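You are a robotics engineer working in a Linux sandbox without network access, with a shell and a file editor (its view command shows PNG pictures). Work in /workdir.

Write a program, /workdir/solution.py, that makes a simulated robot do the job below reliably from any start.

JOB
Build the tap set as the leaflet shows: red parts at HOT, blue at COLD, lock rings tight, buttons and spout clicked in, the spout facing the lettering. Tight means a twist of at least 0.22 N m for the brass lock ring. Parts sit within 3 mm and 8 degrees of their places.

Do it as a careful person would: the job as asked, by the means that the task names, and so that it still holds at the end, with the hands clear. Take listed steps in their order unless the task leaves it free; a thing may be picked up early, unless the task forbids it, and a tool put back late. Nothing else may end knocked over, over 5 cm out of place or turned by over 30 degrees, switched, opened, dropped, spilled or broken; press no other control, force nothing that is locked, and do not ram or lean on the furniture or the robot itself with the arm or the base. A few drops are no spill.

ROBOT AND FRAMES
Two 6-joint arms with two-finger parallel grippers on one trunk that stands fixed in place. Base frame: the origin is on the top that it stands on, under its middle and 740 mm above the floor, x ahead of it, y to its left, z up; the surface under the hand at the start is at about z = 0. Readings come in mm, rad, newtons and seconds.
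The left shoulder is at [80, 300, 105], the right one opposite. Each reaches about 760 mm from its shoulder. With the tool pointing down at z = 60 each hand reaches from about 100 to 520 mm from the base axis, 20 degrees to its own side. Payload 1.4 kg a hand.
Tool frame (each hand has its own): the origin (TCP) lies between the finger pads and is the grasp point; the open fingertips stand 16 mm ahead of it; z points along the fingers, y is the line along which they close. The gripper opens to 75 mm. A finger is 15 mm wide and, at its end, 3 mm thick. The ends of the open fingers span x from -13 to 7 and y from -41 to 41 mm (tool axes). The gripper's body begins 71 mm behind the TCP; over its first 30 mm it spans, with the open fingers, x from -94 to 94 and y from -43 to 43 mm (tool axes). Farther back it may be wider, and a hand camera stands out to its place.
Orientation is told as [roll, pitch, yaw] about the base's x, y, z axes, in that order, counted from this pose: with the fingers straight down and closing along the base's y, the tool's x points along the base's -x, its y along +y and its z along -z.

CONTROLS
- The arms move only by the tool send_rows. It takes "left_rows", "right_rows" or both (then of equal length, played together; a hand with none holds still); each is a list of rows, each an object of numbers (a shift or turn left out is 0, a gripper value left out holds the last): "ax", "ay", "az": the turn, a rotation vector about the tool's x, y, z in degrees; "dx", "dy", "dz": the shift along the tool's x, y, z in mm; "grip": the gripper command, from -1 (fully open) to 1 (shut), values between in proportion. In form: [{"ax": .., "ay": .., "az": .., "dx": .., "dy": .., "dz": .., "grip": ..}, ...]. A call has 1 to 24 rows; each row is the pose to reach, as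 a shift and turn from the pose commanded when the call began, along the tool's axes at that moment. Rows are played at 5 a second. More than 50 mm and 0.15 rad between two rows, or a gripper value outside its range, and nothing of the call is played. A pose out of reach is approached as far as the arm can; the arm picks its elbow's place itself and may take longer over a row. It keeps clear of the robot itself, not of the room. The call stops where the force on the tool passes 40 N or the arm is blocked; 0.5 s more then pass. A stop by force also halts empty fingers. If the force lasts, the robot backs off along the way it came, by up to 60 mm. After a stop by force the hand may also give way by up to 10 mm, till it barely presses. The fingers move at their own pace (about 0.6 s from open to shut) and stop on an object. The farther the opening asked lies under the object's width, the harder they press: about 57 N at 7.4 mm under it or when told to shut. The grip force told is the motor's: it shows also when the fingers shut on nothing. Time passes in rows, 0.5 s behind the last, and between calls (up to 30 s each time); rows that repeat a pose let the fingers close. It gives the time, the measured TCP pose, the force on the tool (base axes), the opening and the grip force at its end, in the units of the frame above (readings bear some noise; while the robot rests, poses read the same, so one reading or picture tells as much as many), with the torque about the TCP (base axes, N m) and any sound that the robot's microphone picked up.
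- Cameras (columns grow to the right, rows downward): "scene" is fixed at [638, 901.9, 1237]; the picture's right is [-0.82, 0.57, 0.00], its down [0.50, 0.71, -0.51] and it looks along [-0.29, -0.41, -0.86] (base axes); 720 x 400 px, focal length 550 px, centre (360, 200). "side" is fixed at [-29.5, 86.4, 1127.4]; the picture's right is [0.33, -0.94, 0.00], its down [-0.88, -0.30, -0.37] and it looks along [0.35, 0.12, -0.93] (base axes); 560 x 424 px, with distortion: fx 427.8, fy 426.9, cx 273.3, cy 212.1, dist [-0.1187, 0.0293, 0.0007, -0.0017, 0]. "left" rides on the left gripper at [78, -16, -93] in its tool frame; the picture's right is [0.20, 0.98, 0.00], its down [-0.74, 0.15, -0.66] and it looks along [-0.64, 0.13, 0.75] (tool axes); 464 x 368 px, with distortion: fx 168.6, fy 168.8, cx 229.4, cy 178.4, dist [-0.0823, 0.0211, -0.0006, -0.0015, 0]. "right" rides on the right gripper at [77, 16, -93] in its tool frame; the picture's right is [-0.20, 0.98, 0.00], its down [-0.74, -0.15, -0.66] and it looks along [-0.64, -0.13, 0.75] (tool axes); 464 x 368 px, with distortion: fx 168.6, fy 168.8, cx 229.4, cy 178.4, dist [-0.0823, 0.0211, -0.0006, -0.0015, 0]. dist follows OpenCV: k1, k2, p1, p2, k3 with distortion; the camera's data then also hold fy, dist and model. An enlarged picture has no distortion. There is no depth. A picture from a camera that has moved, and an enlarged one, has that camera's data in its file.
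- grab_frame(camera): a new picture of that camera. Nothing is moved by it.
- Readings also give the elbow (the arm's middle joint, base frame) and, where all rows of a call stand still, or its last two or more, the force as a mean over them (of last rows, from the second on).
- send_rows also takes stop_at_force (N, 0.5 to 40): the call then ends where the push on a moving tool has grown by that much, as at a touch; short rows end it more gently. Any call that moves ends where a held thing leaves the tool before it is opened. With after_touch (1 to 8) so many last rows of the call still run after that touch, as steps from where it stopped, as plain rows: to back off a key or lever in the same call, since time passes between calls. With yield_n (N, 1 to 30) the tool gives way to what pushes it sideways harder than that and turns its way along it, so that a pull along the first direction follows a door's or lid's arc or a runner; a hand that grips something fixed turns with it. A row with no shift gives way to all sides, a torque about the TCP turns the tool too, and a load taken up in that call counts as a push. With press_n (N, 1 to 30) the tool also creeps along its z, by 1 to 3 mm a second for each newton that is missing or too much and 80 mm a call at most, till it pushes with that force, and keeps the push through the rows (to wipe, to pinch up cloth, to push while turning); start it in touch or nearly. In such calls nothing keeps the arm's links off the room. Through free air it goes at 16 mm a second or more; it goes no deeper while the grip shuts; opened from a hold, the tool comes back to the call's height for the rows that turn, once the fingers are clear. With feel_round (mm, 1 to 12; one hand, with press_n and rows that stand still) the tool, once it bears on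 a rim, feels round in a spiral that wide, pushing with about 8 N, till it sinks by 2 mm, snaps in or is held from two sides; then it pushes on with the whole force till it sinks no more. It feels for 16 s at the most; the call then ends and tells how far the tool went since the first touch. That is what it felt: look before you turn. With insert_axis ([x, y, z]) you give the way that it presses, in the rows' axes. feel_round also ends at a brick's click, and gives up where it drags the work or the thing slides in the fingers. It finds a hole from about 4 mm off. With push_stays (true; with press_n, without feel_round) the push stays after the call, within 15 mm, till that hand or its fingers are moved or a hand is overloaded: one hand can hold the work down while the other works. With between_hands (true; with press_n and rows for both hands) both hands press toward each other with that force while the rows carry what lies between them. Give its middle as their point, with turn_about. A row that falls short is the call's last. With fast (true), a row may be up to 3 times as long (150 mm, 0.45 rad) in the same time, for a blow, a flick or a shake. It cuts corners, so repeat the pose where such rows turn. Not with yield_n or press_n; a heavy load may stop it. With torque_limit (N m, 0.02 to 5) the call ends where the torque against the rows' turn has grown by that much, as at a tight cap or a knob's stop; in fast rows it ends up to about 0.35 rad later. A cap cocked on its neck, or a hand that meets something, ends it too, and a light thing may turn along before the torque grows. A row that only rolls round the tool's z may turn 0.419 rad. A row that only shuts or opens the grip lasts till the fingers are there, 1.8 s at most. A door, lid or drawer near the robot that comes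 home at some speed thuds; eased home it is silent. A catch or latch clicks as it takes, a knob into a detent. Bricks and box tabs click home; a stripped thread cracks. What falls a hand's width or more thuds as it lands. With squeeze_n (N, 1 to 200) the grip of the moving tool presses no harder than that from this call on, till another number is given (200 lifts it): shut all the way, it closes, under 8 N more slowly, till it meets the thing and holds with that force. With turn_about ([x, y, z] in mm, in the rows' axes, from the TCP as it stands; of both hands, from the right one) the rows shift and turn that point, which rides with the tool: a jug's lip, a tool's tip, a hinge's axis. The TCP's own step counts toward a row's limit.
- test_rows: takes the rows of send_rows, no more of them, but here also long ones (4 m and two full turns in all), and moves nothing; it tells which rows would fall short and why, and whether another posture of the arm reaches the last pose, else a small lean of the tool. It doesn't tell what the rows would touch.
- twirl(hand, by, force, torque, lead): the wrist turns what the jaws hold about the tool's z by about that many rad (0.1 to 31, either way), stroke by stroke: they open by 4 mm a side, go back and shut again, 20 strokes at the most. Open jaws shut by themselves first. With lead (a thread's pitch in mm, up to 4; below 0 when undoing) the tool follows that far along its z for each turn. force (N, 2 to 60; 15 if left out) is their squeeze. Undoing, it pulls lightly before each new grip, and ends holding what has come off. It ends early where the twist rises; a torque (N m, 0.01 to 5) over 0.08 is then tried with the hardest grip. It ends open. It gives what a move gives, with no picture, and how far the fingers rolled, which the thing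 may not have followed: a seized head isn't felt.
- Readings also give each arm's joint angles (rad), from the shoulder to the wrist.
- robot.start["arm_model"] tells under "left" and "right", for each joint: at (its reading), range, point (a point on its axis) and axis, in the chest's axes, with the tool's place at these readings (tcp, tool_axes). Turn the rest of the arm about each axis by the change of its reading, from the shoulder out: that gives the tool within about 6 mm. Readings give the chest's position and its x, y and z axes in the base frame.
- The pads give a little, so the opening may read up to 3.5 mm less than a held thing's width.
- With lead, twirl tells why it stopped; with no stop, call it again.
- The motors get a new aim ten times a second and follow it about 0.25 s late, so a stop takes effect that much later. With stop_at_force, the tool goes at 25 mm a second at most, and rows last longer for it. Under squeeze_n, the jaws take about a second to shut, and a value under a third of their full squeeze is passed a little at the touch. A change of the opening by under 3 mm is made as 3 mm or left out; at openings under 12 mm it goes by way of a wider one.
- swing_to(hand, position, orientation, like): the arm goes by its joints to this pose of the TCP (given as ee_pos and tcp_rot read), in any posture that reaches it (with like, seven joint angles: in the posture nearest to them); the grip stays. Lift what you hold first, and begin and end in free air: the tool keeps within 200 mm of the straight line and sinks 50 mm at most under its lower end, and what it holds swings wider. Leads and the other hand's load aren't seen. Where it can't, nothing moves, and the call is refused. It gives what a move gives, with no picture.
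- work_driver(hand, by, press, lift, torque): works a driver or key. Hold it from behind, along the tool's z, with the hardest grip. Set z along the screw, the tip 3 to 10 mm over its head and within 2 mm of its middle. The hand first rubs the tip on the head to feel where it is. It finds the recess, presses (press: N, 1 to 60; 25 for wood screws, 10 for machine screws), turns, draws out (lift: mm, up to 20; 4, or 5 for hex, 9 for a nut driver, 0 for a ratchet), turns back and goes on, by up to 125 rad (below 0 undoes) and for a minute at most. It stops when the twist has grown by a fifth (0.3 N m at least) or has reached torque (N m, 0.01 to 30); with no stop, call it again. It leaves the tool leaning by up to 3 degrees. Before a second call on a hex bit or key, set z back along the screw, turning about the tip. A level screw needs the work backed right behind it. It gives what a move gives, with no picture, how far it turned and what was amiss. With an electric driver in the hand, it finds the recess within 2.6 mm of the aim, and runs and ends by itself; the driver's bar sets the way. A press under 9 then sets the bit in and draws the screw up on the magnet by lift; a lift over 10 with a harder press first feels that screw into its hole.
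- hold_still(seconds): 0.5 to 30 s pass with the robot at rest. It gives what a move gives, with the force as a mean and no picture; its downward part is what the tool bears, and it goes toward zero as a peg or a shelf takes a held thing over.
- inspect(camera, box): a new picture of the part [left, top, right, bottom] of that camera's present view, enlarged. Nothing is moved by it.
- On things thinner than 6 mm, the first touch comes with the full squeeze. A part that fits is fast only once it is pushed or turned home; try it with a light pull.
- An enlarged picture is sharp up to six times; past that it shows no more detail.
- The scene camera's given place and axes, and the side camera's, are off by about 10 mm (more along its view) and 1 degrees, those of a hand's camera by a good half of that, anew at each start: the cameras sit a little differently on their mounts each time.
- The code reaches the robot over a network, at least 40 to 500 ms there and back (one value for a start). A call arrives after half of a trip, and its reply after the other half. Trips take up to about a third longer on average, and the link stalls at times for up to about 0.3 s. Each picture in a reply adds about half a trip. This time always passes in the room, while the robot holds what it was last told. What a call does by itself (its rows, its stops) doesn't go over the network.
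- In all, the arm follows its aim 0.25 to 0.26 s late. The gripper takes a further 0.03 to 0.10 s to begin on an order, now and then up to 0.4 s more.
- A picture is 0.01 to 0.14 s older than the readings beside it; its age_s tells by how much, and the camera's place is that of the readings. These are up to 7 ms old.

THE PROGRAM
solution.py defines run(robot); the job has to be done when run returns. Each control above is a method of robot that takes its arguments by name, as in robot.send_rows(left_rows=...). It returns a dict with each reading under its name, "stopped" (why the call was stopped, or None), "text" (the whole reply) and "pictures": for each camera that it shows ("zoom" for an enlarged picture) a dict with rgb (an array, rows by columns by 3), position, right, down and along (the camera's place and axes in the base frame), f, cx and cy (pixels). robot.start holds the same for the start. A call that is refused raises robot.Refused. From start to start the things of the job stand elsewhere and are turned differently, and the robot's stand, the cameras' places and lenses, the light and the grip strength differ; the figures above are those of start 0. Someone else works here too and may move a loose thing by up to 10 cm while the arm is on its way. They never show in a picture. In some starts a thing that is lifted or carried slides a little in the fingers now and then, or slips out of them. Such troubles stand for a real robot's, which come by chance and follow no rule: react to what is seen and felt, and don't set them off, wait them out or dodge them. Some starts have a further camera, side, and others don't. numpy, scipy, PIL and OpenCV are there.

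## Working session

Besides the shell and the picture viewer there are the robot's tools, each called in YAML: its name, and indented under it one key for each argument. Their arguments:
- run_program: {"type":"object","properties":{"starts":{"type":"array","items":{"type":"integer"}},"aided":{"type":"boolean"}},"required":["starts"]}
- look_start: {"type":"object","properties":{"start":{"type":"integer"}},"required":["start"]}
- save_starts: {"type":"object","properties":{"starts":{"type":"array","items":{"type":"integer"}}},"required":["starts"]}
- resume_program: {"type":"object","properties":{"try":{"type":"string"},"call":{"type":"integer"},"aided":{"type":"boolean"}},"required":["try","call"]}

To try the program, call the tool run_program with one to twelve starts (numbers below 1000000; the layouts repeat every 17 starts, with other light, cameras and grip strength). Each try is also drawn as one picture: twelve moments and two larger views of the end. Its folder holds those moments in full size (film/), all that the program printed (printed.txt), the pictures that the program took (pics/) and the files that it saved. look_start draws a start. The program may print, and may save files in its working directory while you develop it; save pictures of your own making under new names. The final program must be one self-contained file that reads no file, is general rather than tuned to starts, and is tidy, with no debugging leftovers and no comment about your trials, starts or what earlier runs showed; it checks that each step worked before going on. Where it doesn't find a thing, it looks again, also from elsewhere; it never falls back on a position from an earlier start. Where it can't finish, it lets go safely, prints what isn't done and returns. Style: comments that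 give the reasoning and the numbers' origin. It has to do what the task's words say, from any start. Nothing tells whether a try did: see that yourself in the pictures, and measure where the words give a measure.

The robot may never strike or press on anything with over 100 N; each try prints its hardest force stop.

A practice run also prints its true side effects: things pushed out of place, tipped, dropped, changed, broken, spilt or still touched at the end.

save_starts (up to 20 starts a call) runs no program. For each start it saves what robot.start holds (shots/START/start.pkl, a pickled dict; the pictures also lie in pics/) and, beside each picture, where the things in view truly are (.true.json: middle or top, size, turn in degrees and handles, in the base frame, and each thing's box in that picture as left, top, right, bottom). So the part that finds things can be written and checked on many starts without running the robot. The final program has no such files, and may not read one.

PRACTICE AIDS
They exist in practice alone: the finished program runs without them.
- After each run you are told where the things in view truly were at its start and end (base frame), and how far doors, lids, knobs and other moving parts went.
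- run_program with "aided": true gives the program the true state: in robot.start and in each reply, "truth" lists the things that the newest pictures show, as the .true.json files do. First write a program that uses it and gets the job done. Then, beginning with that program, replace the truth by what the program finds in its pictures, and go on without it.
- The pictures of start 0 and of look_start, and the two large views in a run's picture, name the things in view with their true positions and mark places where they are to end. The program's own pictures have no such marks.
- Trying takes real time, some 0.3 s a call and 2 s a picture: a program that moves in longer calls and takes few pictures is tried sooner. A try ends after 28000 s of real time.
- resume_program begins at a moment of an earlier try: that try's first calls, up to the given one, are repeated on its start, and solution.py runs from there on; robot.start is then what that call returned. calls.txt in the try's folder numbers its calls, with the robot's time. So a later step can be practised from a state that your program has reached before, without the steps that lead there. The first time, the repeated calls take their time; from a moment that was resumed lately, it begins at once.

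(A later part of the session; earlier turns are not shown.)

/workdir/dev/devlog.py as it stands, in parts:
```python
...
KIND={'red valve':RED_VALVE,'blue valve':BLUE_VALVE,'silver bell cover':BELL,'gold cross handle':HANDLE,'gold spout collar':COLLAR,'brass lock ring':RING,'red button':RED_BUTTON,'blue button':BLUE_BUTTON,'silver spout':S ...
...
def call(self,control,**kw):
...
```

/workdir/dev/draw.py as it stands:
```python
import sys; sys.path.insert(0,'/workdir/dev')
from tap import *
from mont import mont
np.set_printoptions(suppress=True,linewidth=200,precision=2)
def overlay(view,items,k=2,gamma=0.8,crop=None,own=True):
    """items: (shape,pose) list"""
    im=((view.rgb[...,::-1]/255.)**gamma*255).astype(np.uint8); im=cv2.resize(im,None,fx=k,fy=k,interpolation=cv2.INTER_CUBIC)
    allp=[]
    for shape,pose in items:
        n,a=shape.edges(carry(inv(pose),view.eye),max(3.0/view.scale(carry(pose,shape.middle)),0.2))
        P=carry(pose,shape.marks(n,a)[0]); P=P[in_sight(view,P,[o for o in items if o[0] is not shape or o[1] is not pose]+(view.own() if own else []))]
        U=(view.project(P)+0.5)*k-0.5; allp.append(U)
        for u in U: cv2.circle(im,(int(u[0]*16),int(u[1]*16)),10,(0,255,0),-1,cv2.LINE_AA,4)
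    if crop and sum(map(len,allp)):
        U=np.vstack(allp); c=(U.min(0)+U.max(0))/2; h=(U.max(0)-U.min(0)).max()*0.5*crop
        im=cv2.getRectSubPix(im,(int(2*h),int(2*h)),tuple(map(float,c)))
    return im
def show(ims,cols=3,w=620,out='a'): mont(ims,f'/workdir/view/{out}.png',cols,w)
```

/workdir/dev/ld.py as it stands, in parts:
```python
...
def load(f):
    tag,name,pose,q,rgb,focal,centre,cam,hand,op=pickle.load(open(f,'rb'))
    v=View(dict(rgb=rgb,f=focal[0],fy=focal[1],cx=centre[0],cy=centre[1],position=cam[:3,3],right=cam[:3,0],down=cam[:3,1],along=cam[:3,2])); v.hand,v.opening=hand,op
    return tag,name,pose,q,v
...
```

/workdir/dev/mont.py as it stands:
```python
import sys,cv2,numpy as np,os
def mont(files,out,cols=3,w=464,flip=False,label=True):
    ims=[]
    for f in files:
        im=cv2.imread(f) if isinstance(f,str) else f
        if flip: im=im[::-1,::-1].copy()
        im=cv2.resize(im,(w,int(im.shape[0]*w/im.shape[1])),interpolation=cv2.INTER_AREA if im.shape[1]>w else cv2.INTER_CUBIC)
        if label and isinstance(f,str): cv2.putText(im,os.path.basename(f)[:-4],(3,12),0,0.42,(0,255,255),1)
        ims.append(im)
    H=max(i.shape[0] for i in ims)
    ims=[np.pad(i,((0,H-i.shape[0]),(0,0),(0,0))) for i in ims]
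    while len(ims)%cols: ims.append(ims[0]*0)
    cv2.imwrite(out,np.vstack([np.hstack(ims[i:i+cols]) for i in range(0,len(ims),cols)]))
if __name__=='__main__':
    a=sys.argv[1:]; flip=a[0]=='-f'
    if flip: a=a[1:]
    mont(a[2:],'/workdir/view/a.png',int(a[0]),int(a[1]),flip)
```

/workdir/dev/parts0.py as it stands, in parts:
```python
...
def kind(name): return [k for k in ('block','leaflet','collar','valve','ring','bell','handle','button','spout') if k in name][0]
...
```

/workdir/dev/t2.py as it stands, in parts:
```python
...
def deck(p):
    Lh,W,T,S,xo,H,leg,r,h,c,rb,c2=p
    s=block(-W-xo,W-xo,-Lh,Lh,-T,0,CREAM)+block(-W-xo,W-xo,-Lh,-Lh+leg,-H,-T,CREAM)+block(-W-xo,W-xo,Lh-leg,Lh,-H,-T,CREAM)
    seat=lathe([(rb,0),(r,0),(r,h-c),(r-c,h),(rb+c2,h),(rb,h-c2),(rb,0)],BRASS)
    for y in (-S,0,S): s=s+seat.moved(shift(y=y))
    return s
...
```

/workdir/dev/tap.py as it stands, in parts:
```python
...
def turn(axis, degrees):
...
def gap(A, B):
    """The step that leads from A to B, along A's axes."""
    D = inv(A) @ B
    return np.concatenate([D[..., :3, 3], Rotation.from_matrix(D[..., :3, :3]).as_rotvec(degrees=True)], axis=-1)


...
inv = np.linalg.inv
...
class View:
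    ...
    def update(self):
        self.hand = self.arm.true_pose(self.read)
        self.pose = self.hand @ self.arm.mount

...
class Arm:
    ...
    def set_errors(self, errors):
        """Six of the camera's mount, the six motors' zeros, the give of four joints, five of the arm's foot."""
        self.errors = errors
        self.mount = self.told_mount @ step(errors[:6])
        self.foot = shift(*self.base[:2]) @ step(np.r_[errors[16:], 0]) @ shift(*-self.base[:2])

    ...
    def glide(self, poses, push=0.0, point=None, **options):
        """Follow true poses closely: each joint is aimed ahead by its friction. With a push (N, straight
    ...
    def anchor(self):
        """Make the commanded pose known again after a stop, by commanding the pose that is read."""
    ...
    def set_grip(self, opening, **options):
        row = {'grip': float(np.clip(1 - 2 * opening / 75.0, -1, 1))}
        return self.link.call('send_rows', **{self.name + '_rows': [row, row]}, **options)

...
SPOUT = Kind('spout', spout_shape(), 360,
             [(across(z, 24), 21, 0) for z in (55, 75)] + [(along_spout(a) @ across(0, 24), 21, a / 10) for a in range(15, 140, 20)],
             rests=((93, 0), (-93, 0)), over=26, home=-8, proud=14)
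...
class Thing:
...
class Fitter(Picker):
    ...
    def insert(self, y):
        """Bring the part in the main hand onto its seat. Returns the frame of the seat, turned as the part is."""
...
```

View /workdir/view/a.png

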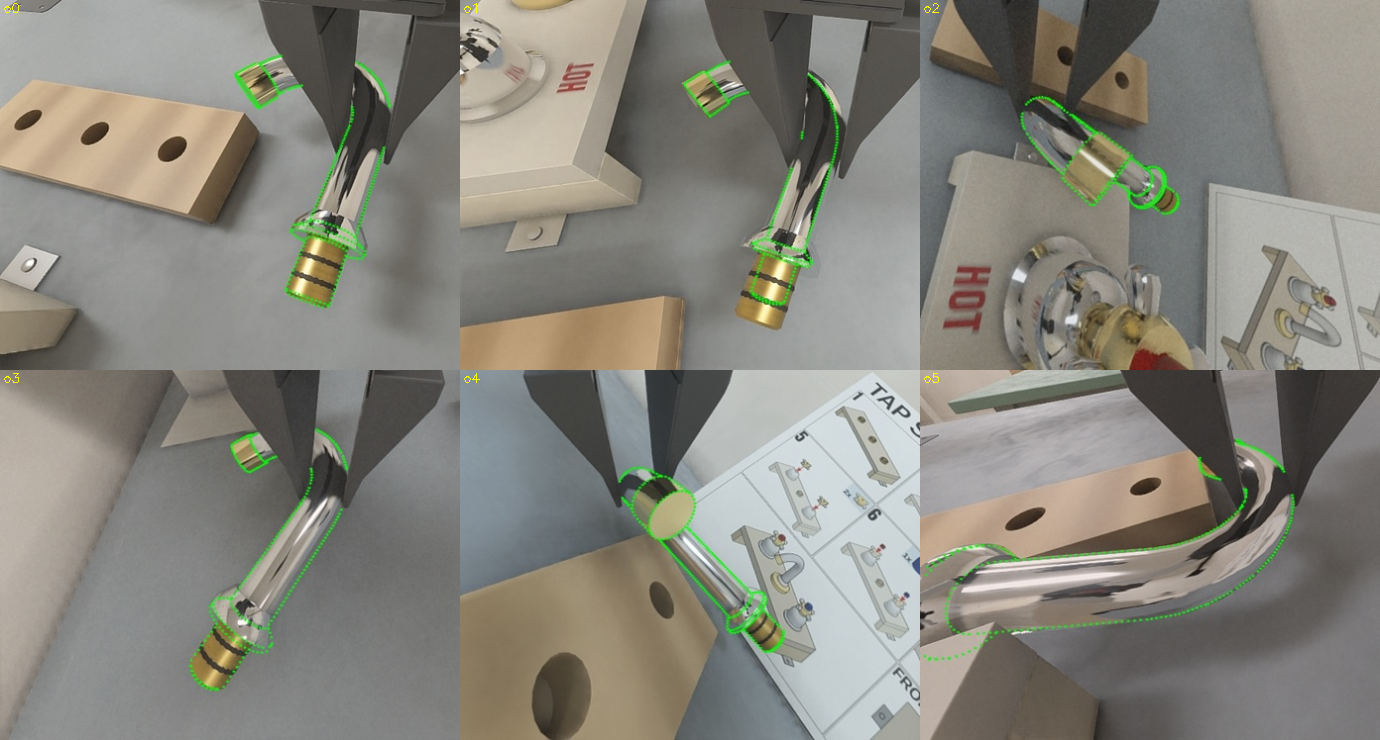

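```bash
cd /workdir; for s in 1 6 8; do echo "== $s"; sed -n '/turn spout/,$p' runs/030_start$s/log.txt | grep -v -E "seed|scan|score|try |^ +[A-Za-z~^]|Trace" | cut -c1-150 | head -${N:-28}; done
```

```text
== 1
1391 turn spout -120.26 15 22 [ -4.58  -4.76 115.07]
1391 grip right spout [ 355.76 -166.48  118.12] lean 26.78
1399 #178 seat seat 0.69 [-0.6   1.13  1.   -0.04  0.43  0.05]
1399 #179 on spout 0.57 [ 0.03  1.27  3.51  1.8  -3.41 14.95]
1416 turn spout -37.31 8 8 [-0.39  0.   77.97]
1416 grip right spout [ 307.34 -176.04  116.66] lean 7.50
1425 #180 seat seat 0.59 [-0.54  0.36 -0.45 -0.25 -3.   -0.07]
1425 #181 on spout 0.67 [ 0.73 -0.28  3.5  -3.35 -0.86 11.82]
1438 press 8 [-3.2 -0.8  4.4] [-0.53 -0.64 -8.11  0.11  0.15 -0.12]
1439 press 13 [ 0.8  0.7 12.6] [-0.71 -0.84 -8.61  0.11  0.26 -0.01]
1440 press 18 [ 1.4  0.9 17.3] [-0.86 -0.28 -9.    0.01  0.2   0.21]
1442 press 23 [ 2.4  0.1 21.4] [-1.09 -0.49 -9.39  0.    0.2   0.09]
1443 press 28 [ 0.1 -0.1 24. ] [ -3.55  -1.54 -12.52  -0.18   0.94   0.07]
1444 press 33 [ 2.   0.  27.3] [ -4.11  -1.86 -13.92  -0.41   1.23   0.16]
1448 TROUBLE no click is heard
1454 grip right spout [ 299.69 -198.66  114.04] lean 7.50
1459 #182 seat seat 0.65 [-0.02  0.23  0.05 -0.01  0.57 -0.14]
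1459 #183 on spout 0.55 [ 0.89 -0.61 -6.5  -0.    1.3  42.31]
1474 MOVED silver spout [ 298. -197.  115.] -> [ 305. -180.  116.] yaw -93.0 -116.0 tilt 4 since 1463
1562 STEP spout 0.00
1692 TROUBLE no loose spout is found
1701 STEP spout 0.00
1837 TROUBLE no loose spout is found
1841 STEP spout 0.00
1958 TROUBLE no loose spout is found
1970 STEP spout 0.00
2094 TROUBLE no loose spout is found
2100 STEP spout 0.00
== 6
1262 turn spout -119.27 14 21 [ -5.18  -2.6  109.39]
1262 grip right spout [ 357.   -167.27  116.19] lean 32.89
1269 #156 seat seat 0.70 [-0.12 -0.13  0.38 -0.07  0.07  0.07]
1269 #157 on spout 0.57 [-0.83  0.01  3.68  1.92 -2.09 13.74]
1288 turn spout -40.61 8 8 [-0.39  0.   77.97]
1288 grip right spout [ 310.43 -175.2   115.87] lean 7.50
1297 #158 seat seat 0.74 [-0.38  0.02  0.04 -0.55 -0.18  0.05]
1297 #159 on spout 0.54 [ 0.31 -0.24 -5.37 -1.39  0.45 13.61]
1297 TROUBLE the spout is not seen on its seat
1303 grip right spout [ 310.43 -175.2   114.04] lean 7.50
1312 #160 seat seat 0.77 [ 0.61  0.18  0.92 -0.   -0.17  0.18]
1312 #161 on spout 0.55 [-0.7   0.56  9.39  0.46 -1.17 35.57]
1312 STEP spout 0.00
1312 turn spout -50.03 10 10 [ -7.57  -0.75 107.23]
1312 grip right spout [ 314.81 -170.93  118.44] lean 16.71
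1322 #162 seat seat 0.65 [-0.14 -0.94  0.66 -0.11  0.16 -0.21]
1322 #163 on spout 0.60 [ 0.23 -0.29 -7.44 -1.49  0.02 24.05]
1322 TROUBLE the spout is not seen on its seat
1328 grip right spout [ 314.81 -170.93  114.04] lean 9.19
1337 #164 seat seat 0.78 [-0.01  0.27  0.32  0.33  0.06  0.21]
1337 #165 on spout 0.66 [-0.77  0.23  5.03  0.24 -3.52 56.48]
1337 STEP spout 0.00
1337 turn spout -38.50 8 8 [ -8.17   0.   107.18]
1337 grip right spout [ 309.55 -176.25  114.08] lean 20.00
1346 #166 seat seat 0.65 [-1.59  1.08 -3.21 -0.1  -6.64  0.21]
1346 #167 on spout 0.46 [  0.02  -0.2  -11.74  -3.96   1.89  10.82]
1349 MOVED silver spout [ 308. -174.  115.] -> [ 306. -177.  115.] yaw -128.0 -126.0 tilt 3 since 1346
1355 press 8 [0.  0.3 6. ] [ -1.34   1.01 -22.97   0.22   0.51  -0.45]
== 8
1309 turn spout -119.93 15 21 [-16.42  -1.34 119.89]
1309 grip right spout [ 358.14 -167.08  114.89] lean 13.59
1316 #154 seat seat 0.72 [ 0.66 -0.3   1.22  0.06  0.85 -0.06]
1316 #155 on spout 0.62 [ 0.09  0.56  2.78  2.12 -2.46 11.16]
1327 MOVED silver spout [ 359. -164.  115.] -> [ 360. -166.  116.] yaw 150.0 151.0 tilt 4 since 1326
1336 turn spout -37.04 8 8 [-0.39  0.   77.97]
1336 grip right spout [ 309.77 -176.76  116.07] lean 7.50
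1345 #156 seat seat 0.67 [-0.28  1.44  0.57 -0.63 -0.13  0.23]
1345 #157 on spout 0.59 [-0.24 -0.46 -1.07 -0.22 -1.48 11.89]
1358 press 8 [ 0.1 -0.2  4.8] [ -1.35   0.   -13.88  -0.17   0.49  -0.14]
1359 press 13 [-1.5 -1.2 11. ] [ -1.65  -0.37 -15.06  -0.17   0.55  -0.14]
1360 >> send_rows {'heard': 'snap'}
1360 press 18 [-0.4 -1.9 13.8] [ -0.95   0.08 -15.95  -0.34   0.55  -0.1 ]
1363 MOVED silver spout [ 300. -199.  115.] -> [ 298. -200.  115.] yaw -90.0 -90.0 tilt 4 since 1362
1363 >> send_rows {'heard': 'pop'}
1365 #158 seat seat 0.59 [-0.28  1.08  1.2  -0.12  1.    0.18]
1365 #159 on spout 0.54 [-0.02 -0.7  -5.78 -0.28 -0.27  2.64]
1365 TROUBLE the spout is not seen on its seat
1372 grip right spout [ 302.17 -199.27  114.04] lean 7.50
1377 #160 seat seat 0.70 [ 0.06 -0.05  1.37 -0.    1.1  -0.05]
1377 #161 on spout 0.51 [ 0.56 -0.33 -4.84 -0.28  0.22 47.26]
1514 STEP spout 0.00
1664 TROUBLE no loose spout is found
1668 STEP spout 0.00
1689 MOVED silver spout [ 298. -200.  115.] -> [ 311. -231.  115.] yaw -90.0 -48.0 tilt 6 since 1683
1689 >> send_rows {'stopped': 'stopped in row 19 (right hand): the arm was blocked (hand on something outside); the commanded pose is now the measured
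1689 TROUBLE the right arm stopped: stopped in row 19 (right hand): the arm was blocked (hand on something outside); the commanded pose is now the mea
1690 >> swing_to {'stops so far': 1}
```

```bash
cd /workdir; awk '$1>=1344 && $1<=1366' runs/030_start8/moves.txt | cut -c1-210; awk '$1>=1432 && $1<=1449' runs/030_start1/moves.txt | cut -c1-210; head -3 runs/030_start8/calls.txt | cut -c1-200; grep -n "" runs/030_start8/calls.txt | sed -n '880,930p' | cut -c1-100 | awk 'NR%5==1'; python3 dev/mont.py 3 460 runs/030_start1/180_seat.jpg runs/030_start1/181_on.jpg runs/030_start6/166_seat.jpg runs/030_start6/159_on.jpg runs/030_start8/157_on.jpg runs/030_start8/159_on.jpg
```

```text
1345 r play aim 7 at [ 334.8 -197.6  174.4] q [17.  4. 74. 95.  5. 56.] cmd-read [ 0.55  0.49 -0.41  0.27  0.43  0.45] F [-2.8 -0.7 -1.6]
1345 r follow route 28 at [ 334.8 -197.6  174.4] q [17.  4. 74. 95.  5. 56.] cmd-read [ 0.55  0.49 -0.41  0.27  0.43  0.45] F [-2.8 -0.7 -1.6]
1348 r settle close_on 8 at [ 336.1 -194.1  160.1] q [18.  4. 77. 92.  6. 57.] cmd-read [ 0.12  0.07  0.09 -0.03  0.12 -0.02] F [1.4 0.2 1.2]
1350 r settle close_on 8 at [ 335.9 -193.6  157.2] q [18.  4. 77. 91.  6. 57.] cmd-read [ 0.03 -0.07 -0.17  0.3   0.04  0.02] F [ 0.9  0.5 -1.3]
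1352 r glide reach 6 at [ 339.1 -196.7  124.3] q [17.  4. 85. 84.  6. 56.] cmd-read [-0.25 -0.01  0.37 -0.27 -0.19 -0.38] F [3.4 0.8 2.3]
1356 r glide turn_home 9 at [ 337.8 -196.3  122.8] q [19.  5. 84. 81.  2. 21.] cmd-read [ 0.09  0.13 -0.24 -0.2  -0.12 -0.44] F [-2.7 -1.5  0.7]
1358 r glide press 3 at [ 338.1 -196.8  121.5] q [19.  6. 84. 81.  2. 21.] cmd-read [ 0.14  1.24  1.23 -0.29  0.29  0.04] F [ 0.1 -0.2  4.8]
1359 r glide press 3 at [ 337.9 -197.2  120.3] q [19.  6. 84. 81.  2. 21.] cmd-read [ 0.21  2.21  1.79 -0.38  0.47  0.1 ] F [-1.5 -1.2 11. ]
1360 r glide press 3 at [ 338.6 -196.5  119.4] q [19.  6. 84. 80.  2. 21.] cmd-read [ 0.04  2.91  2.74 -0.59  0.44 -0.01] F [-0.4 -1.9 13.8]
1362 r glide let_go 2 at [ 338.9 -196.3  121.1] q [19.  6. 84. 81.  2. 21.] cmd-read [ 0.02  0.07  0.17 -0.01  0.06  0.  ] F [-1.  -2.2 -0.2]
1365 r glide let_go 6 at [ 332.1 -195.7  161.8] q [20.  6. 75. 91.  2. 22.] cmd-read [ 0.11 -0.14 -1.01  0.67  0.05  0.18] F [ 0.6  0.  -1.3]
1432 r glide reach 2 at [ 332.4 -197.9  125.7] q [17.  4. 86. 84.  8. 54.] cmd-read [-0.18 -0.61 -0.18 -0.07 -0.16 -0.1 ] F [ 1.1  0.6 -0.8]
1433 r glide reach 2 at [ 332.3 -197.6  126.7] q [17.  4. 85. 84.  8. 54.] cmd-read [-0.16 -0.54 -0.16  0.08 -0.21 -0.22] F [2.  0.4 0. ]
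1437 r glide turn_home 9 at [ 332.  -197.6  126.6] q [20.  5. 85. 81.  4. 19.] cmd-read [ 0.19  0.1  -0.27 -0.27 -0.18 -0.38] F [-1.  -0.6  0.2]
1438 r glide press 3 at [ 331.9 -198.6  125.1] q [19.  5. 85. 81.  4. 19.] cmd-read [-0.    1.33  1.22  0.22 -0.05 -0.22] F [-3.2 -0.8  4.4]
1439 r glide press 3 at [ 331.9 -198.8  124.6] q [19.  5. 85. 81.  4. 18.] cmd-read [ 0.05  2.24  2.1   0.31  0.1  -0.06] F [ 0.8  0.7 12.6]
1440 r glide press 3 at [ 331.7 -198.1  124.2] q [20.  5. 85. 81.  4. 18.] cmd-read [-0.17  3.23  2.92  0.49  0.06 -0.04] F [ 1.4  0.9 17.3]
1442 r glide press 3 at [ 331.5 -198.3  123.8] q [20.  5. 85. 81.  4. 18.] cmd-read [-0.14  4.27  3.68  0.66  0.14 -0.12] F [ 2.4  0.1 21.4]
1443 r glide press 3 at [ 330.2 -199.1  120.6] q [19.  5. 85. 81.  4. 18.] cmd-read [-0.03  4.88  4.27  0.69  0.31 -0.05] F [ 0.1 -0.1 24. ]
1444 r glide press 3 at [ 330.1 -199.2  119.2] q [20.  5. 85. 81.  4. 18.] cmd-read [-0.11  5.57  5.19  0.72  0.28 -0.03] F [ 2.   0.  27.3]
1445 r glide let_go 2 at [ 331.4 -197.8  125.4] q [20.  4. 85. 81.  4. 19.] cmd-read [-0.23  1.09  0.07  0.37 -0.03 -0.34] F [-0.7 -0.2  4.4]
1448 r glide let_go 6 at [ 321.8 -197.1  167.1] q [20.  3. 77. 91.  4. 19.] cmd-read [-0.12 -0.32 -0.67  0.4   0.02 -0.09] F [ 0.6 -1.  -2.3]
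1 1.1 s send_rows
2 3.4 s send_rows
3 3.6 s inspect
880:880 1470.2 s inspect
885:885 1477.7 s inspect
890:890 1483.1 s inspect
895:895 1488.2 s inspect
900:900 1493.8 s inspect
905:905 1503.5 s inspect
910:910 1509.2 s inspect
915:915 1517.1 s inspect
920:920 1522.3 s inspect
925:925 1527.1 s inspect
930:930 1542.2 s send_rows
```

View /workdir/view/a.png

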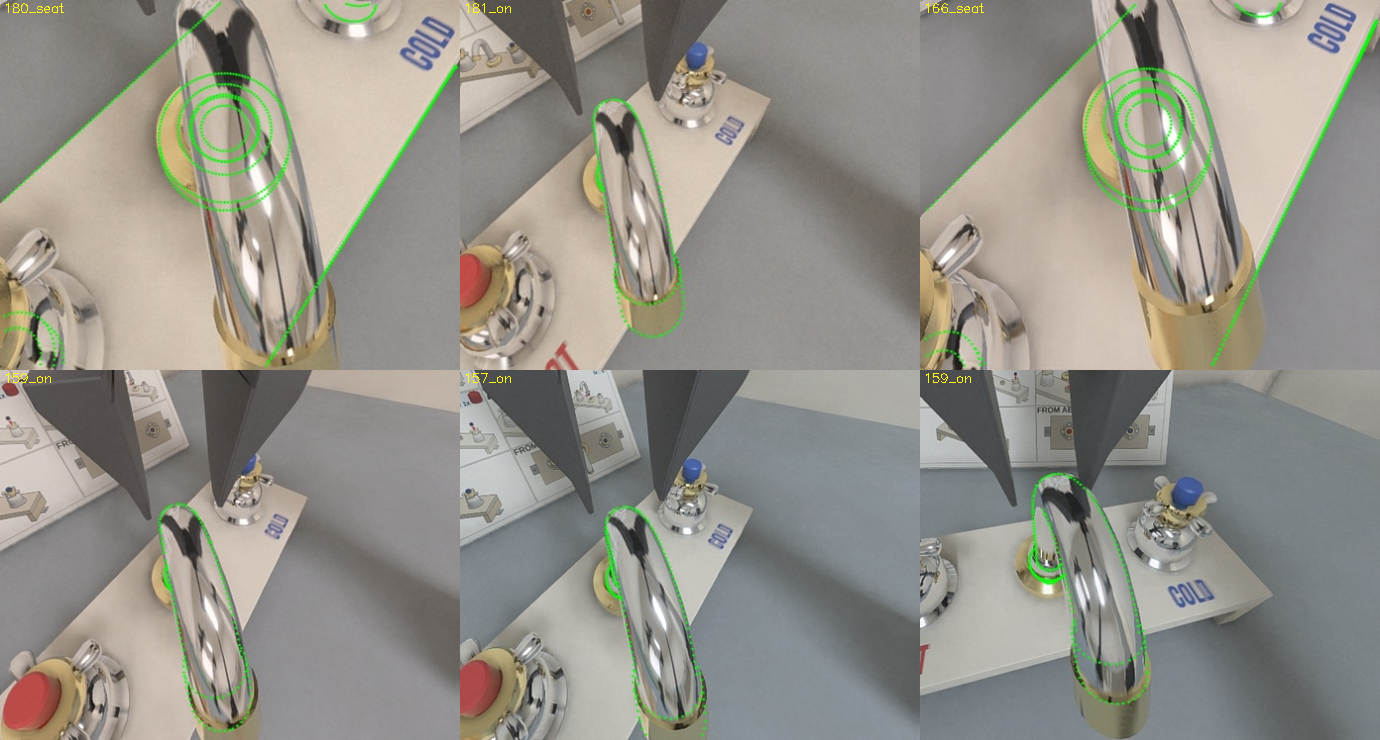

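```bash
cd /workdir; awk '$2>1300 && $2<1309' runs/030_start8/calls.txt; awk '$2>1343 && $2<1347' runs/030_start8/calls.txt; ls shots | tr '\n' ' '; cat >> dev/devlog.py <<'E'

class Proxy:
    def __init__(s,robot,n): s.r=robot; s.start=pickle.load(open(f'/workdir/shots/{n}/start.pkl','rb'))
    def __getattr__(s,k): return getattr(s.r,k)
BY={k.name:k for k in KIND.values()}
def resumed(J,robot,run,number,held=None):
    """A job object as it stood at picture 'number' of an earlier run (held: number of the last 'held' picture)."""
    j=J(Proxy(robot,int(run.split('start')[1])))
    D=pickle.load(open(f'/workdir/runs/{run}/{number:03d}.pkl','rb')); F=pickle.load(open(f'/workdir/runs/{run}/found.pkl','rb'))
    j.link.readings.update(robot.start); j.deck=D['deck']; j.main=j.arms[int(j.deck[1,3]<0)]; j.hot_side=1
    for a,e in zip(j.arms,F[2]): a.set_errors(e); a.anchor()
    j.things=[Thing(BY[n],p) for n,p in D['things']]
    for t in j.things:
        g=gap(j.deck,t.pose); t.fitted=abs(g[0])<0.01 and min(abs(g[1]-y) for y in (-100,0,100))<0.01 and t.kind is not SPOUT
    if held:
        H=pickle.load(open(f'/workdir/runs/{run}/{held:03d}.pkl','rb')); a=j.arms[H['view']['arm']=='right']
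        a.load=[t for t in j.things if t.kind.name==H['name'] and not t.fitted][0]; a.held=inv(H['view']['hand'])@H['pose']
    return j
def tr(j,name='silver spout'):
    r=j.link.call('grab_frame',camera='scene')
    return [(t['centre'],t['yaw'],t['tilt']) for t in r['truth'] if t['name']==name]
E
cp solution.py dev/full.py
cat > solution.py <<'E'
import sys; sys.path.insert(0,'/workdir/dev')
from devlog import *
class J(Dev,Fitter): pass
@guarded
def run(robot):
    j=resumed(J,robot,'030_start8',153,152); arm=j.main
    frame=j.deck; tool=arm.pose
    print('before',tr(j))
    for force in (8,13,18,23,28):
        arm.glide([tool]*2,push=[force-2,force],point=frame[:3,3])
        print(force,j.link.readings['right_ft_force'],j.link.sounds,tr(j))
        if 'snap' in j.link.sounds: break
    arm.glide([arm.pose]); print('eased',j.link.sounds,tr(j))
    arm.set_grip(37); print('open',j.link.sounds,tr(j))
    arm.set_grip(0); print('shut',j.link.sounds,tr(j))
    t0=arm.pose
    for d in (4,8,12,16,0,-4,-8,-12):
        arm.glide([frame@turn('z',d)@inv(frame)@t0]); print('turn',d,j.link.readings['right_torque'],j.link.sounds,tr(j))
E
```

```text
755 1300.7 s send_rows
756 1302.0 s send_rows
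757 1303.4 s send_rows
758 1304.7 s send_rows
759 1305.8 s send_rows
760 1307.2 s send_rows
778 1345.0 s send_rows
779 1345.3 s inspect
780 1345.6 s inspect
0 1 10 11 12 13 14 15 16 2 3 4 5 6 7 8 9 
```

resume_program:
  try: "030_start8"
  call: 758
  aided: true

```text
start 8: the program ran to its end; ended at 1331 s after 33 calls; force stops 0; side effects: tap spout is still touched; picture: runs/031_start8/film.png
truly, at the start (base frame, mm): red valve middle [480.0, 92.0, 38.0], turned 8.0 degrees; silver bell cover middle [220.0, -351.0, 19.0], turned 75.0 degrees; gold cross handle middle [225.0, -554.0, 11.0], turned 165.0 degrees; blue valve middle [425.0, -91.0, 38.0], turned 101.0 degrees; silver bell cover middle [440.0, -278.0, 19.0], turned -43.0 degrees; gold cross handle middle [405.0, -434.0, 11.0], turned -162.0 degrees; gold spout collar middle [225.0, 198.0, 7.0], turned 60.0 degrees; brass lock ring middle [380.0, 267.0, 8.0], turned -126.0 degrees; brass lock ring middle [477.0, 243.0, 8.0], turned -65.0 degrees; silver spout middle [602.0, 89.0, 14.0], turned -125.0 degrees; tap set leaflet middle [630.0, -243.0, 133.0], turned -101.0 degrees; valve block middle [344.0, 55.0, 13.0], turned -90.0 degrees
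truly, at the end (base frame, mm): red valve middle [339.0, -100.0, 86.0], turned 0.0 degrees; silver bell cover middle [339.0, -300.0, 75.0], turned 56.0 degrees; gold cross handle middle [339.0, -301.0, 105.0], turned 180.0 degrees; silver bell cover middle [339.0, -100.0, 75.0], turned -26.0 degrees; gold cross handle middle [340.0, -101.0, 105.0], turned -90.0 degrees; gold spout collar middle [340.0, -200.0, 63.0], turned -48.0 degrees; brass lock ring middle [339.0, -100.0, 69.0], turned 99.0 degrees; red button middle [339.0, -100.0, 122.0], turned 43.0 degrees; brass lock ring middle [339.0, -300.0, 69.0], turned 150.0 degrees; blue button middle [339.0, -300.0, 122.0], turned -126.0 degrees; silver spout middle [358.0, -168.0, 116.0], turned 150.0 degrees; valve block middle [344.0, 55.0, 13.0], turned -90.0 degrees; tap set leaflet middle [630.0, -243.0, 133.0], turned -101.0 degrees
before [([358.0, -168.0, 117.0], 150.0, 0)]
8 [-1.7, -2.4, 7.1]  [([358.0, -168.0, 117.0], 150.0, 1)]
13 [0.3, -0.4, 10.4]  [([358.0, -169.0, 117.0], 150.0, 1)]
18 [0.5, -0.8, 14.6]  [([358.0, -169.0, 117.0], 150.0, 1)]
23 [0.4, 0.1, 18.7]  snap [([358.0, -168.0, 116.0], 150.0, 0)]
eased  snap [([358.0, -168.0, 116.0], 150.0, 0)]
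open  snap [([358.0, -168.0, 116.0], 150.0, 0)]
shut  snap [([358.0, -168.0, 116.0], 150.0, 0)]
turn 4 [-0.06, -0.05, -0.35]  snap [([358.0, -168.0, 116.0], 150.0, 0)]
turn 8 [-0.14, -0.08, -0.27]  snap [([358.0, -168.0, 116.0], 150.0, 0)]
turn 12 [-0.16, 0.08, -0.6]  snap [([358.0, -168.0, 116.0], 150.0, 0)]
turn 16 [-0.28, 0.31, -0.73]  snap [([358.0, -168.0, 116.0], 150.0, 0)]
turn 0 [0.16, 0.11, 0.21]  snap [([358.0, -168.0, 116.0], 150.0, 0)]
turn -4 [0.34, 0.22, 0.66]  snap [([358.0, -168.0, 116.0], 150.0, 0)]
turn -8 [0.0, 0.23, 0.21]  snap [([358.0, -168.0, 116.0], 150.0, 0)]
turn -12 [0.49, 0.52, 0.67]  snap [([358.0, -168.0, 116.0], 150.0, 0)]
```

```bash
cd /workdir; ctx(){ echo "== $1 $2"; grep -v -E "seed|scan|score|try |stroke|tight" runs/030_start$1/log.txt | grep -m1 -B${3:-5} -A${4:-0} -E "TROUBLE.*$2" | cut -c1-190; }; ctx 6 "too badly" 5; ctx 4 "too badly" 6; ctx 11 "too badly" 6; ctx 3 "cannot get" 4; grep -B3 "cannot get" runs/030_start3/log.txt | tail -4 | cut -c1-200; ctx 11 "cannot get" 3; ctx 1 "not where" 3 22; ctx 3 "bell cover is not" 3; ctx 3 "seat is not" 3;  ctx 4 "does not sit" 4; ctx 4 "met something" 3
```

```text
== 6 too badly
 762 STEP cross handle 100.00
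 762 costs 14.22 inf
 762 grip right cross handle [ 339.56 -509.43   11.44] lean 0.82
 767 #89 seen cross handle 0.61 [-1.28  1.08 -0.49  0.99  0.15 -0.27]
 778 #90 held cross handle 0.53 [ 0.01 -0.07 -0.69 -1.31 -0.14  0.16] [ 1.02  0.01 19.51]
 778 TROUBLE the cross handle sits too badly in the fingers to be fitted
== 4 too badly
1023 confirm [-0.02  0.28  0.66 -0.22  0.21 -4.23]
1023 STEP collar 0.00
1023 costs 24.45 inf
1023 grip right collar [175.75  65.75   7.72] lean 1.53
1031 #134 seen collar 0.78 [ 1.18  0.81  6.59  0.1   0.18 -0.29]
1046 #135 held collar 0.73 [-0.06 -1.14 -0.16 -0.26  0.33  0.46] [-1.73 -0.33 13.92]
1046 TROUBLE the collar sits too badly in the fingers to be fitted
== 11 too badly
1121 #144 held blue button 0.66 [ 1.99  0.16 10.12  1.27 -0.69 -1.84] [ 5.75  0.47 13.07]
1121 #145 seat seat 0.62 [-0.98  0.55 -0.24  0.05  0.32  0.14]
1130 low [ 1.04 -0.59 68.43 -0.27 -0.65 -0.  ]
1137 low [ 1.06 -0.52 68.14 -0.07 -0.99 -0.33]
1143 low [ 1.2  -0.47 68.18  0.08 -1.02 -0.39]
1149 low [ 1.24 -0.47 68.2  -0.18 -0.86 -0.15]
1150 TROUBLE the blue button sits too badly in the fingers to be fitted
== 3 cannot get
 246 #83 seen blue valve 0.67 [  1.39  -1.83   1.65  -0.24   0.04 -33.42]
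 246 costs 22.19 inf
 246 grip left blue valve [147.81 219.6   38.09] lean 0.62
 251 >> send_rows {'left hand out of reach, approached as far as the arm can': "row 9 (row 9: the arm would meet the robot's body; short by 1.0 mm and 0.105 rad)"}
 251 TROUBLE the left arm cannot get there
1060 >> send_rows {'left hand out of reach, approached as far as the arm can': 'row 4 (row 4: joint 6 at its end (1 is at the shoulder); short by 2.0 mm and 0.175 rad)'}
1061 >> send_rows {'left hand out of reach, approached as far as the arm can': 'row 1 (row 1: joint 6 at its end (1 is at the shoulder); short by 2.0 mm and 0.122 rad)'}
1063 >> send_rows {'left hand out of reach, approached as far as the arm can': 'row 1 (row 1: joint 6 at its end (1 is at the shoulder); short by 1.0 mm and 0.14 rad)'}
1063 TROUBLE the left arm cannot get there
== 11 cannot get
 930 grip right cross handle [ 136.73 -411.53   11.36] lean 0.34
 939 #120 seen cross handle 0.62 [-2.07 -0.06  3.52 -0.29  0.56  0.05]
 946 >> send_rows {'right hand out of reach, approached as far as the arm can': "row 5 (row 5: the arm would meet the robot's body; short by 10.0 mm and 0.0 rad)"}
 946 TROUBLE the right arm cannot get there
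== 1 not where
1030 grip left collar [508.45 206.78   7.28] lean 0.59
1042 MOVED gold spout collar [514. 209.   7.] -> [588. 275.   7.] yaw 43.0 39.0 tilt 0 since 1038
1042 #142 seen collar 0.01 [ 13.49 -10.6   -0.5    0.03   0.03   1.42]
1042 TROUBLE the collar is not where it was
1056 FOUND collar [584.65 271.38   7.29]
1056 STEP collar 0.00
1056 costs inf 48.38
1056 move to [153.06  11.5    0.  ] 0.00
1056 grip left collar [584.65 271.38   7.29] lean 15.47
1067 #146 seen collar 0.70 [3.69 4.28 1.3  0.28 0.61 0.59]
1078 MOVED gold spout collar [588. 275.   7.] -> [590. 276.   7.] yaw 39.0 37.0 tilt 0 since 1076
1078 TROUBLE the fingers shut to 0 mm on the collar
1090 FOUND collar [587.19 271.03   7.27]
1090 STEP collar 0.00
1090 costs inf 50.23
1090 move to [147.46  23.37   0.  ] 0.00
1090 grip left collar [587.19 271.03   7.27] lean 8.05
1102 #150 seen collar 0.79 [1.26 4.69 1.95 0.61 0.87 0.96]
1113 TROUBLE the fingers met something on their way to the collar
1128 FOUND collar [585.56 272.64   7.27]
1128 STEP collar 0.00
1128 costs inf 47.75
1128 move to [149.25  36.23   0.  ] 0.00
1128 grip left collar [585.56 272.64   7.27] lean 15.58
1136 #154 seen collar 0.72 [ 3.63  2.29  1.64 -0.18  0.52  0.21]
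1143 MOVED gold spout collar [589. 276.   7.] -> [589. 276.   9.] yaw 37.0 37.0 tilt 0 since 1142
== 3 bell cover is not
 692 grip left bell cover [420.81  97.28  19.19] lean 0.41
 697 #107 seen bell cover 0.60 [ 0.38  0.41 -1.17  0.28  0.68 -3.01]
 709 #108 held bell cover 0.42 [-0.19  0.32  0.02  0.64 -1.39  2.14] [-1.67  0.32 18.86]
 709 TROUBLE the bell cover is not seen in the fingers
== 3 seat is not
 943 #138 seat seat 0.55 [-1.63  0.92  2.08  5.75 -1.47 -0.02]
 954 low [-4.09 -2.27 39.15  0.64  0.68  0.19]
 957 #139 seat seat 0.37 [-1.94  2.52 -1.88  5.12  0.08 -1.42]
 957 TROUBLE the seat is not seen clearly
== 4 does not sit
 214 low [ 0.29 -0.06 -8.1   0.02 -0.2   0.04]
 217 #65 seat seat 0.76 [-1.46  2.47  2.04  0.49  0.01 -0.11]
 217 #66 on red valve 0.69 [ 0.13  0.5   1.79  0.31  0.59 -5.48]
 217 confirm [ 0.13  0.5  -0.21  0.31  0.59 -5.46]
 217 TROUBLE the red valve does not sit at its place
== 4 met something
 476 costs 44.99 inf
 476 grip right lock ring [190.67 148.93   8.75] lean 7.92
 483 #84 seen lock ring 0.68 [-3.03 -7.11  5.73 -1.21 -0.57  2.05]
 494 TROUBLE the fingers met something on their way to the lock ring
```

```bash
cd /workdir; grep -v -E "seed|scan|score|try |stroke|tight" runs/030_start11/log.txt | awk '$1>1090 && $1<1122' | cut -c1-160; awk '$1>=1068 && $1<=1079 || $1>1103 && $1<1114' runs/030_start1/moves.txt | cut -c1-170;  awk '$1>=484 && $1<=494' runs/030_start4/moves.txt | cut -c1-170; grep " deck \[" runs/030_start{1,4}/log.txt | cut -c1-330; python3 dev/mont.py 3 460 runs/030_start3/108_held.jpg runs/030_start3/138_seat.jpg runs/030_start3/139_seat.jpg runs/030_start11/143_held.jpg runs/030_start11/144_held.jpg runs/030_start4/066_on.jpg
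```

```text
1102 #142 seen blue button 0.80 [-0.6  -0.37  0.85 -0.29  0.07  0.62]
1112 #143 held blue button 0.78 [-1.43  0.28 -1.38 -2.15  9.38 -0.85] [-1.08 -0.97 20.65]
1121 #144 held blue button 0.66 [ 1.99  0.16 10.12  1.27 -0.69 -1.84] [ 5.75  0.47 13.07]
1121 #145 seat seat 0.62 [-0.98  0.55 -0.24  0.05  0.32  0.14]
1070 l settle close_on 8 at [576.7 268.5  51.8] q [ -4.  58.  20.  87.  -9. -31.] cmd-read [ 0.02 -0.1  -0.19 -0.13 -0.17  0.1 ] F [-3.4  0.8 -1.5]
1072 l settle close_on 8 at [578.5 269.2  49.2] q [ -4.  58.  20.  87.  -9. -31.] cmd-read [ 0.05 -0.57 -0.11  0.12  0.09  0.22] F [6.6 0.  0.9]
1073 l glide reach 5 at [585.3 272.9  17.1] q [ -4.  59.  25.  80.  -9. -30.] cmd-read [ 0.34 -0.59  0.59 -0.54  0.18  0.38] F [-4.5 -0.3 -0.1]
1074 l glide reach 2 at [585.8 273.9  17.2] q [ -3.  59.  26.  80.  -9. -30.] cmd-read [ 0.24 -0.97 -0.08  0.05  0.11  0.24] F [ 2.5 -0.5 -1. ]
1076 l glide reach 2 at [585.3 273.5  18.9] q [ -3.  58.  26.  80.  -9. -30.] cmd-read [ 0.15 -0.73 -0.58  0.45  0.02  0.35] F [-1.6  0.  -2.2]
1076 l glide reach 2 at [585.4 273.7  18.9] q [ -3.  58.  26.  80.  -9. -30.] cmd-read [ 0.21 -0.46 -0.56  0.35  0.04  0.42] F [-1.3 -0.2 -2.4]
1105 l settle close_on 8 at [584.5 281.9  48.6] q [   5.   57.   24.   95.    7. -103.] cmd-read [-0.05 -0.28 -1.2   0.51  0.07 -0.17] F [7.2 1.4 1.4]
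1107 l settle close_on 8 at [586.4 281.5  54.6] q [   5.   57.   23.   95.    7. -103.] cmd-read [-0.1  -0.26 -0.85  0.37 -0.08 -0.31] F [5.6 0.2 0.7]
1109 l glide reach 6 at [588.5 276.9  18.9] q [   4.   56.   33.   87.    7. -103.] cmd-read [-0.21 -0.86  0.07 -0.23 -0.19 -0.59] F [6.8 1.2 0.3]
1110 l glide reach 2 at [588.8 277.5  21.4] q [   4.   56.   33.   86.    7. -104.] cmd-read [-0.09 -0.69 -0.25  0.02 -0.1  -0.26] F [12.4  1.9  1. ]
1111 l glide reach 2 at [586.1 277.9  18.8] q [   4.   56.   34.   86.    7. -103.] cmd-read [-0.18 -0.11 -1.17  0.54  0.12 -0.11] F [ 0.2  0.3 -1.5]
1112 l glide reach 2 at [589.  277.2  24.8] q [   4.   56.   33.   86.    6. -104.] cmd-read [-0.18  0.3  -0.76  0.4   0.11 -0.23] F [-5.3 -0.7 -1.5]
1113 l glide reach 2 at [589.7 277.4  25.3] q [   4.   55.   33.   86.    7. -103.] cmd-read [-0.14  0.55 -0.41  0.27 -0.08 -0.23] F [-4.  -0.6  0. ]
 486 r settle close_on 8 at [176.2 135.7  60.5] q [69. 42. 47. 91.  5. 58.] cmd-read [-0.52  1.72 -2.75  1.07 -0.02  0.42] F [-1.4 -1.7 -0.6]
 488 r settle close_on 8 at [178.4 138.   57.7] q [69. 44. 46. 91.  5. 58.] cmd-read [-0.73  1.53 -2.65  1.11 -0.2   0.43] F [-0.4 -0.4 -0.2]
 490 r glide reach 6 at [184.3 137.5  22.3] q [68. 45. 52. 84.  5. 58.] cmd-read [-0.81  2.35 -2.89  1.24 -0.19  0.32] F [-1.6 -3.1  0.2]
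 491 r glide reach 2 at [184.2 137.5  22.5] q [68. 45. 52. 84.  5. 58.] cmd-read [-0.78  2.5  -3.3   1.85 -0.12  0.35] F [-2.9 -4.   0.5]
 492 r glide reach 2 at [184.3 137.5  22.5] q [68. 45. 51. 85.  5. 58.] cmd-read [-0.83  2.19 -2.75  1.5  -0.2   0.14] F [-1.6 -2.3  0.2]
 493 r glide reach 2 at [184.3 137.6  22.5] q [68. 45. 51. 85.  4. 58.] cmd-read [-0.8   2.19 -2.79  1.24 -0.1   0.31] F [0.4 2.8 3.3]
 494 r glide reach 2 at [184.1 137.7  22.5] q [68. 45. 51. 85.  4. 58.] cmd-read [-0.79  2.19 -2.78  1.36  0.17  0.39] F [-0.3 -0.5  1.1]
runs/030_start1/log.txt: 119 deck [ 336.96 -198.65   56.3 ] -0.05 [  2.58  -0.24 -12.97   0.44  -0.44  -0.01   0.4   -0.31   0.16   3.09   0.51  -3.99   0.08   0.03   0.46  -0.33  16.86   0.86  -6.11   0.32  -1.04] [ -0.43   7.24 -14.41   0.19   0.39  -0.16  -0.1   -0.09   0.03  -1.06  -0.63   0.66   0.12   0.21   0.16  -0.    -
runs/030_start4/log.txt: 118 deck [ 337.39 -299.15   56.3 ] -0.45 [-1.66  1.56  7.23 -0.04  0.11  0.34  0.31 -0.33  0.02  3.91  2.02  0.68  0.03 -0.01 -0.14  0.92 18.83  1.58 -7.58  0.43 -0.49] [ -2.25  -1.18   5.27   0.07  -0.65  -0.16   0.17  -0.93   0.22  -5.75   2.2   -2.67   0.11  -0.05  -0.12  -0.08 -27.42  10.48   2.56   
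```

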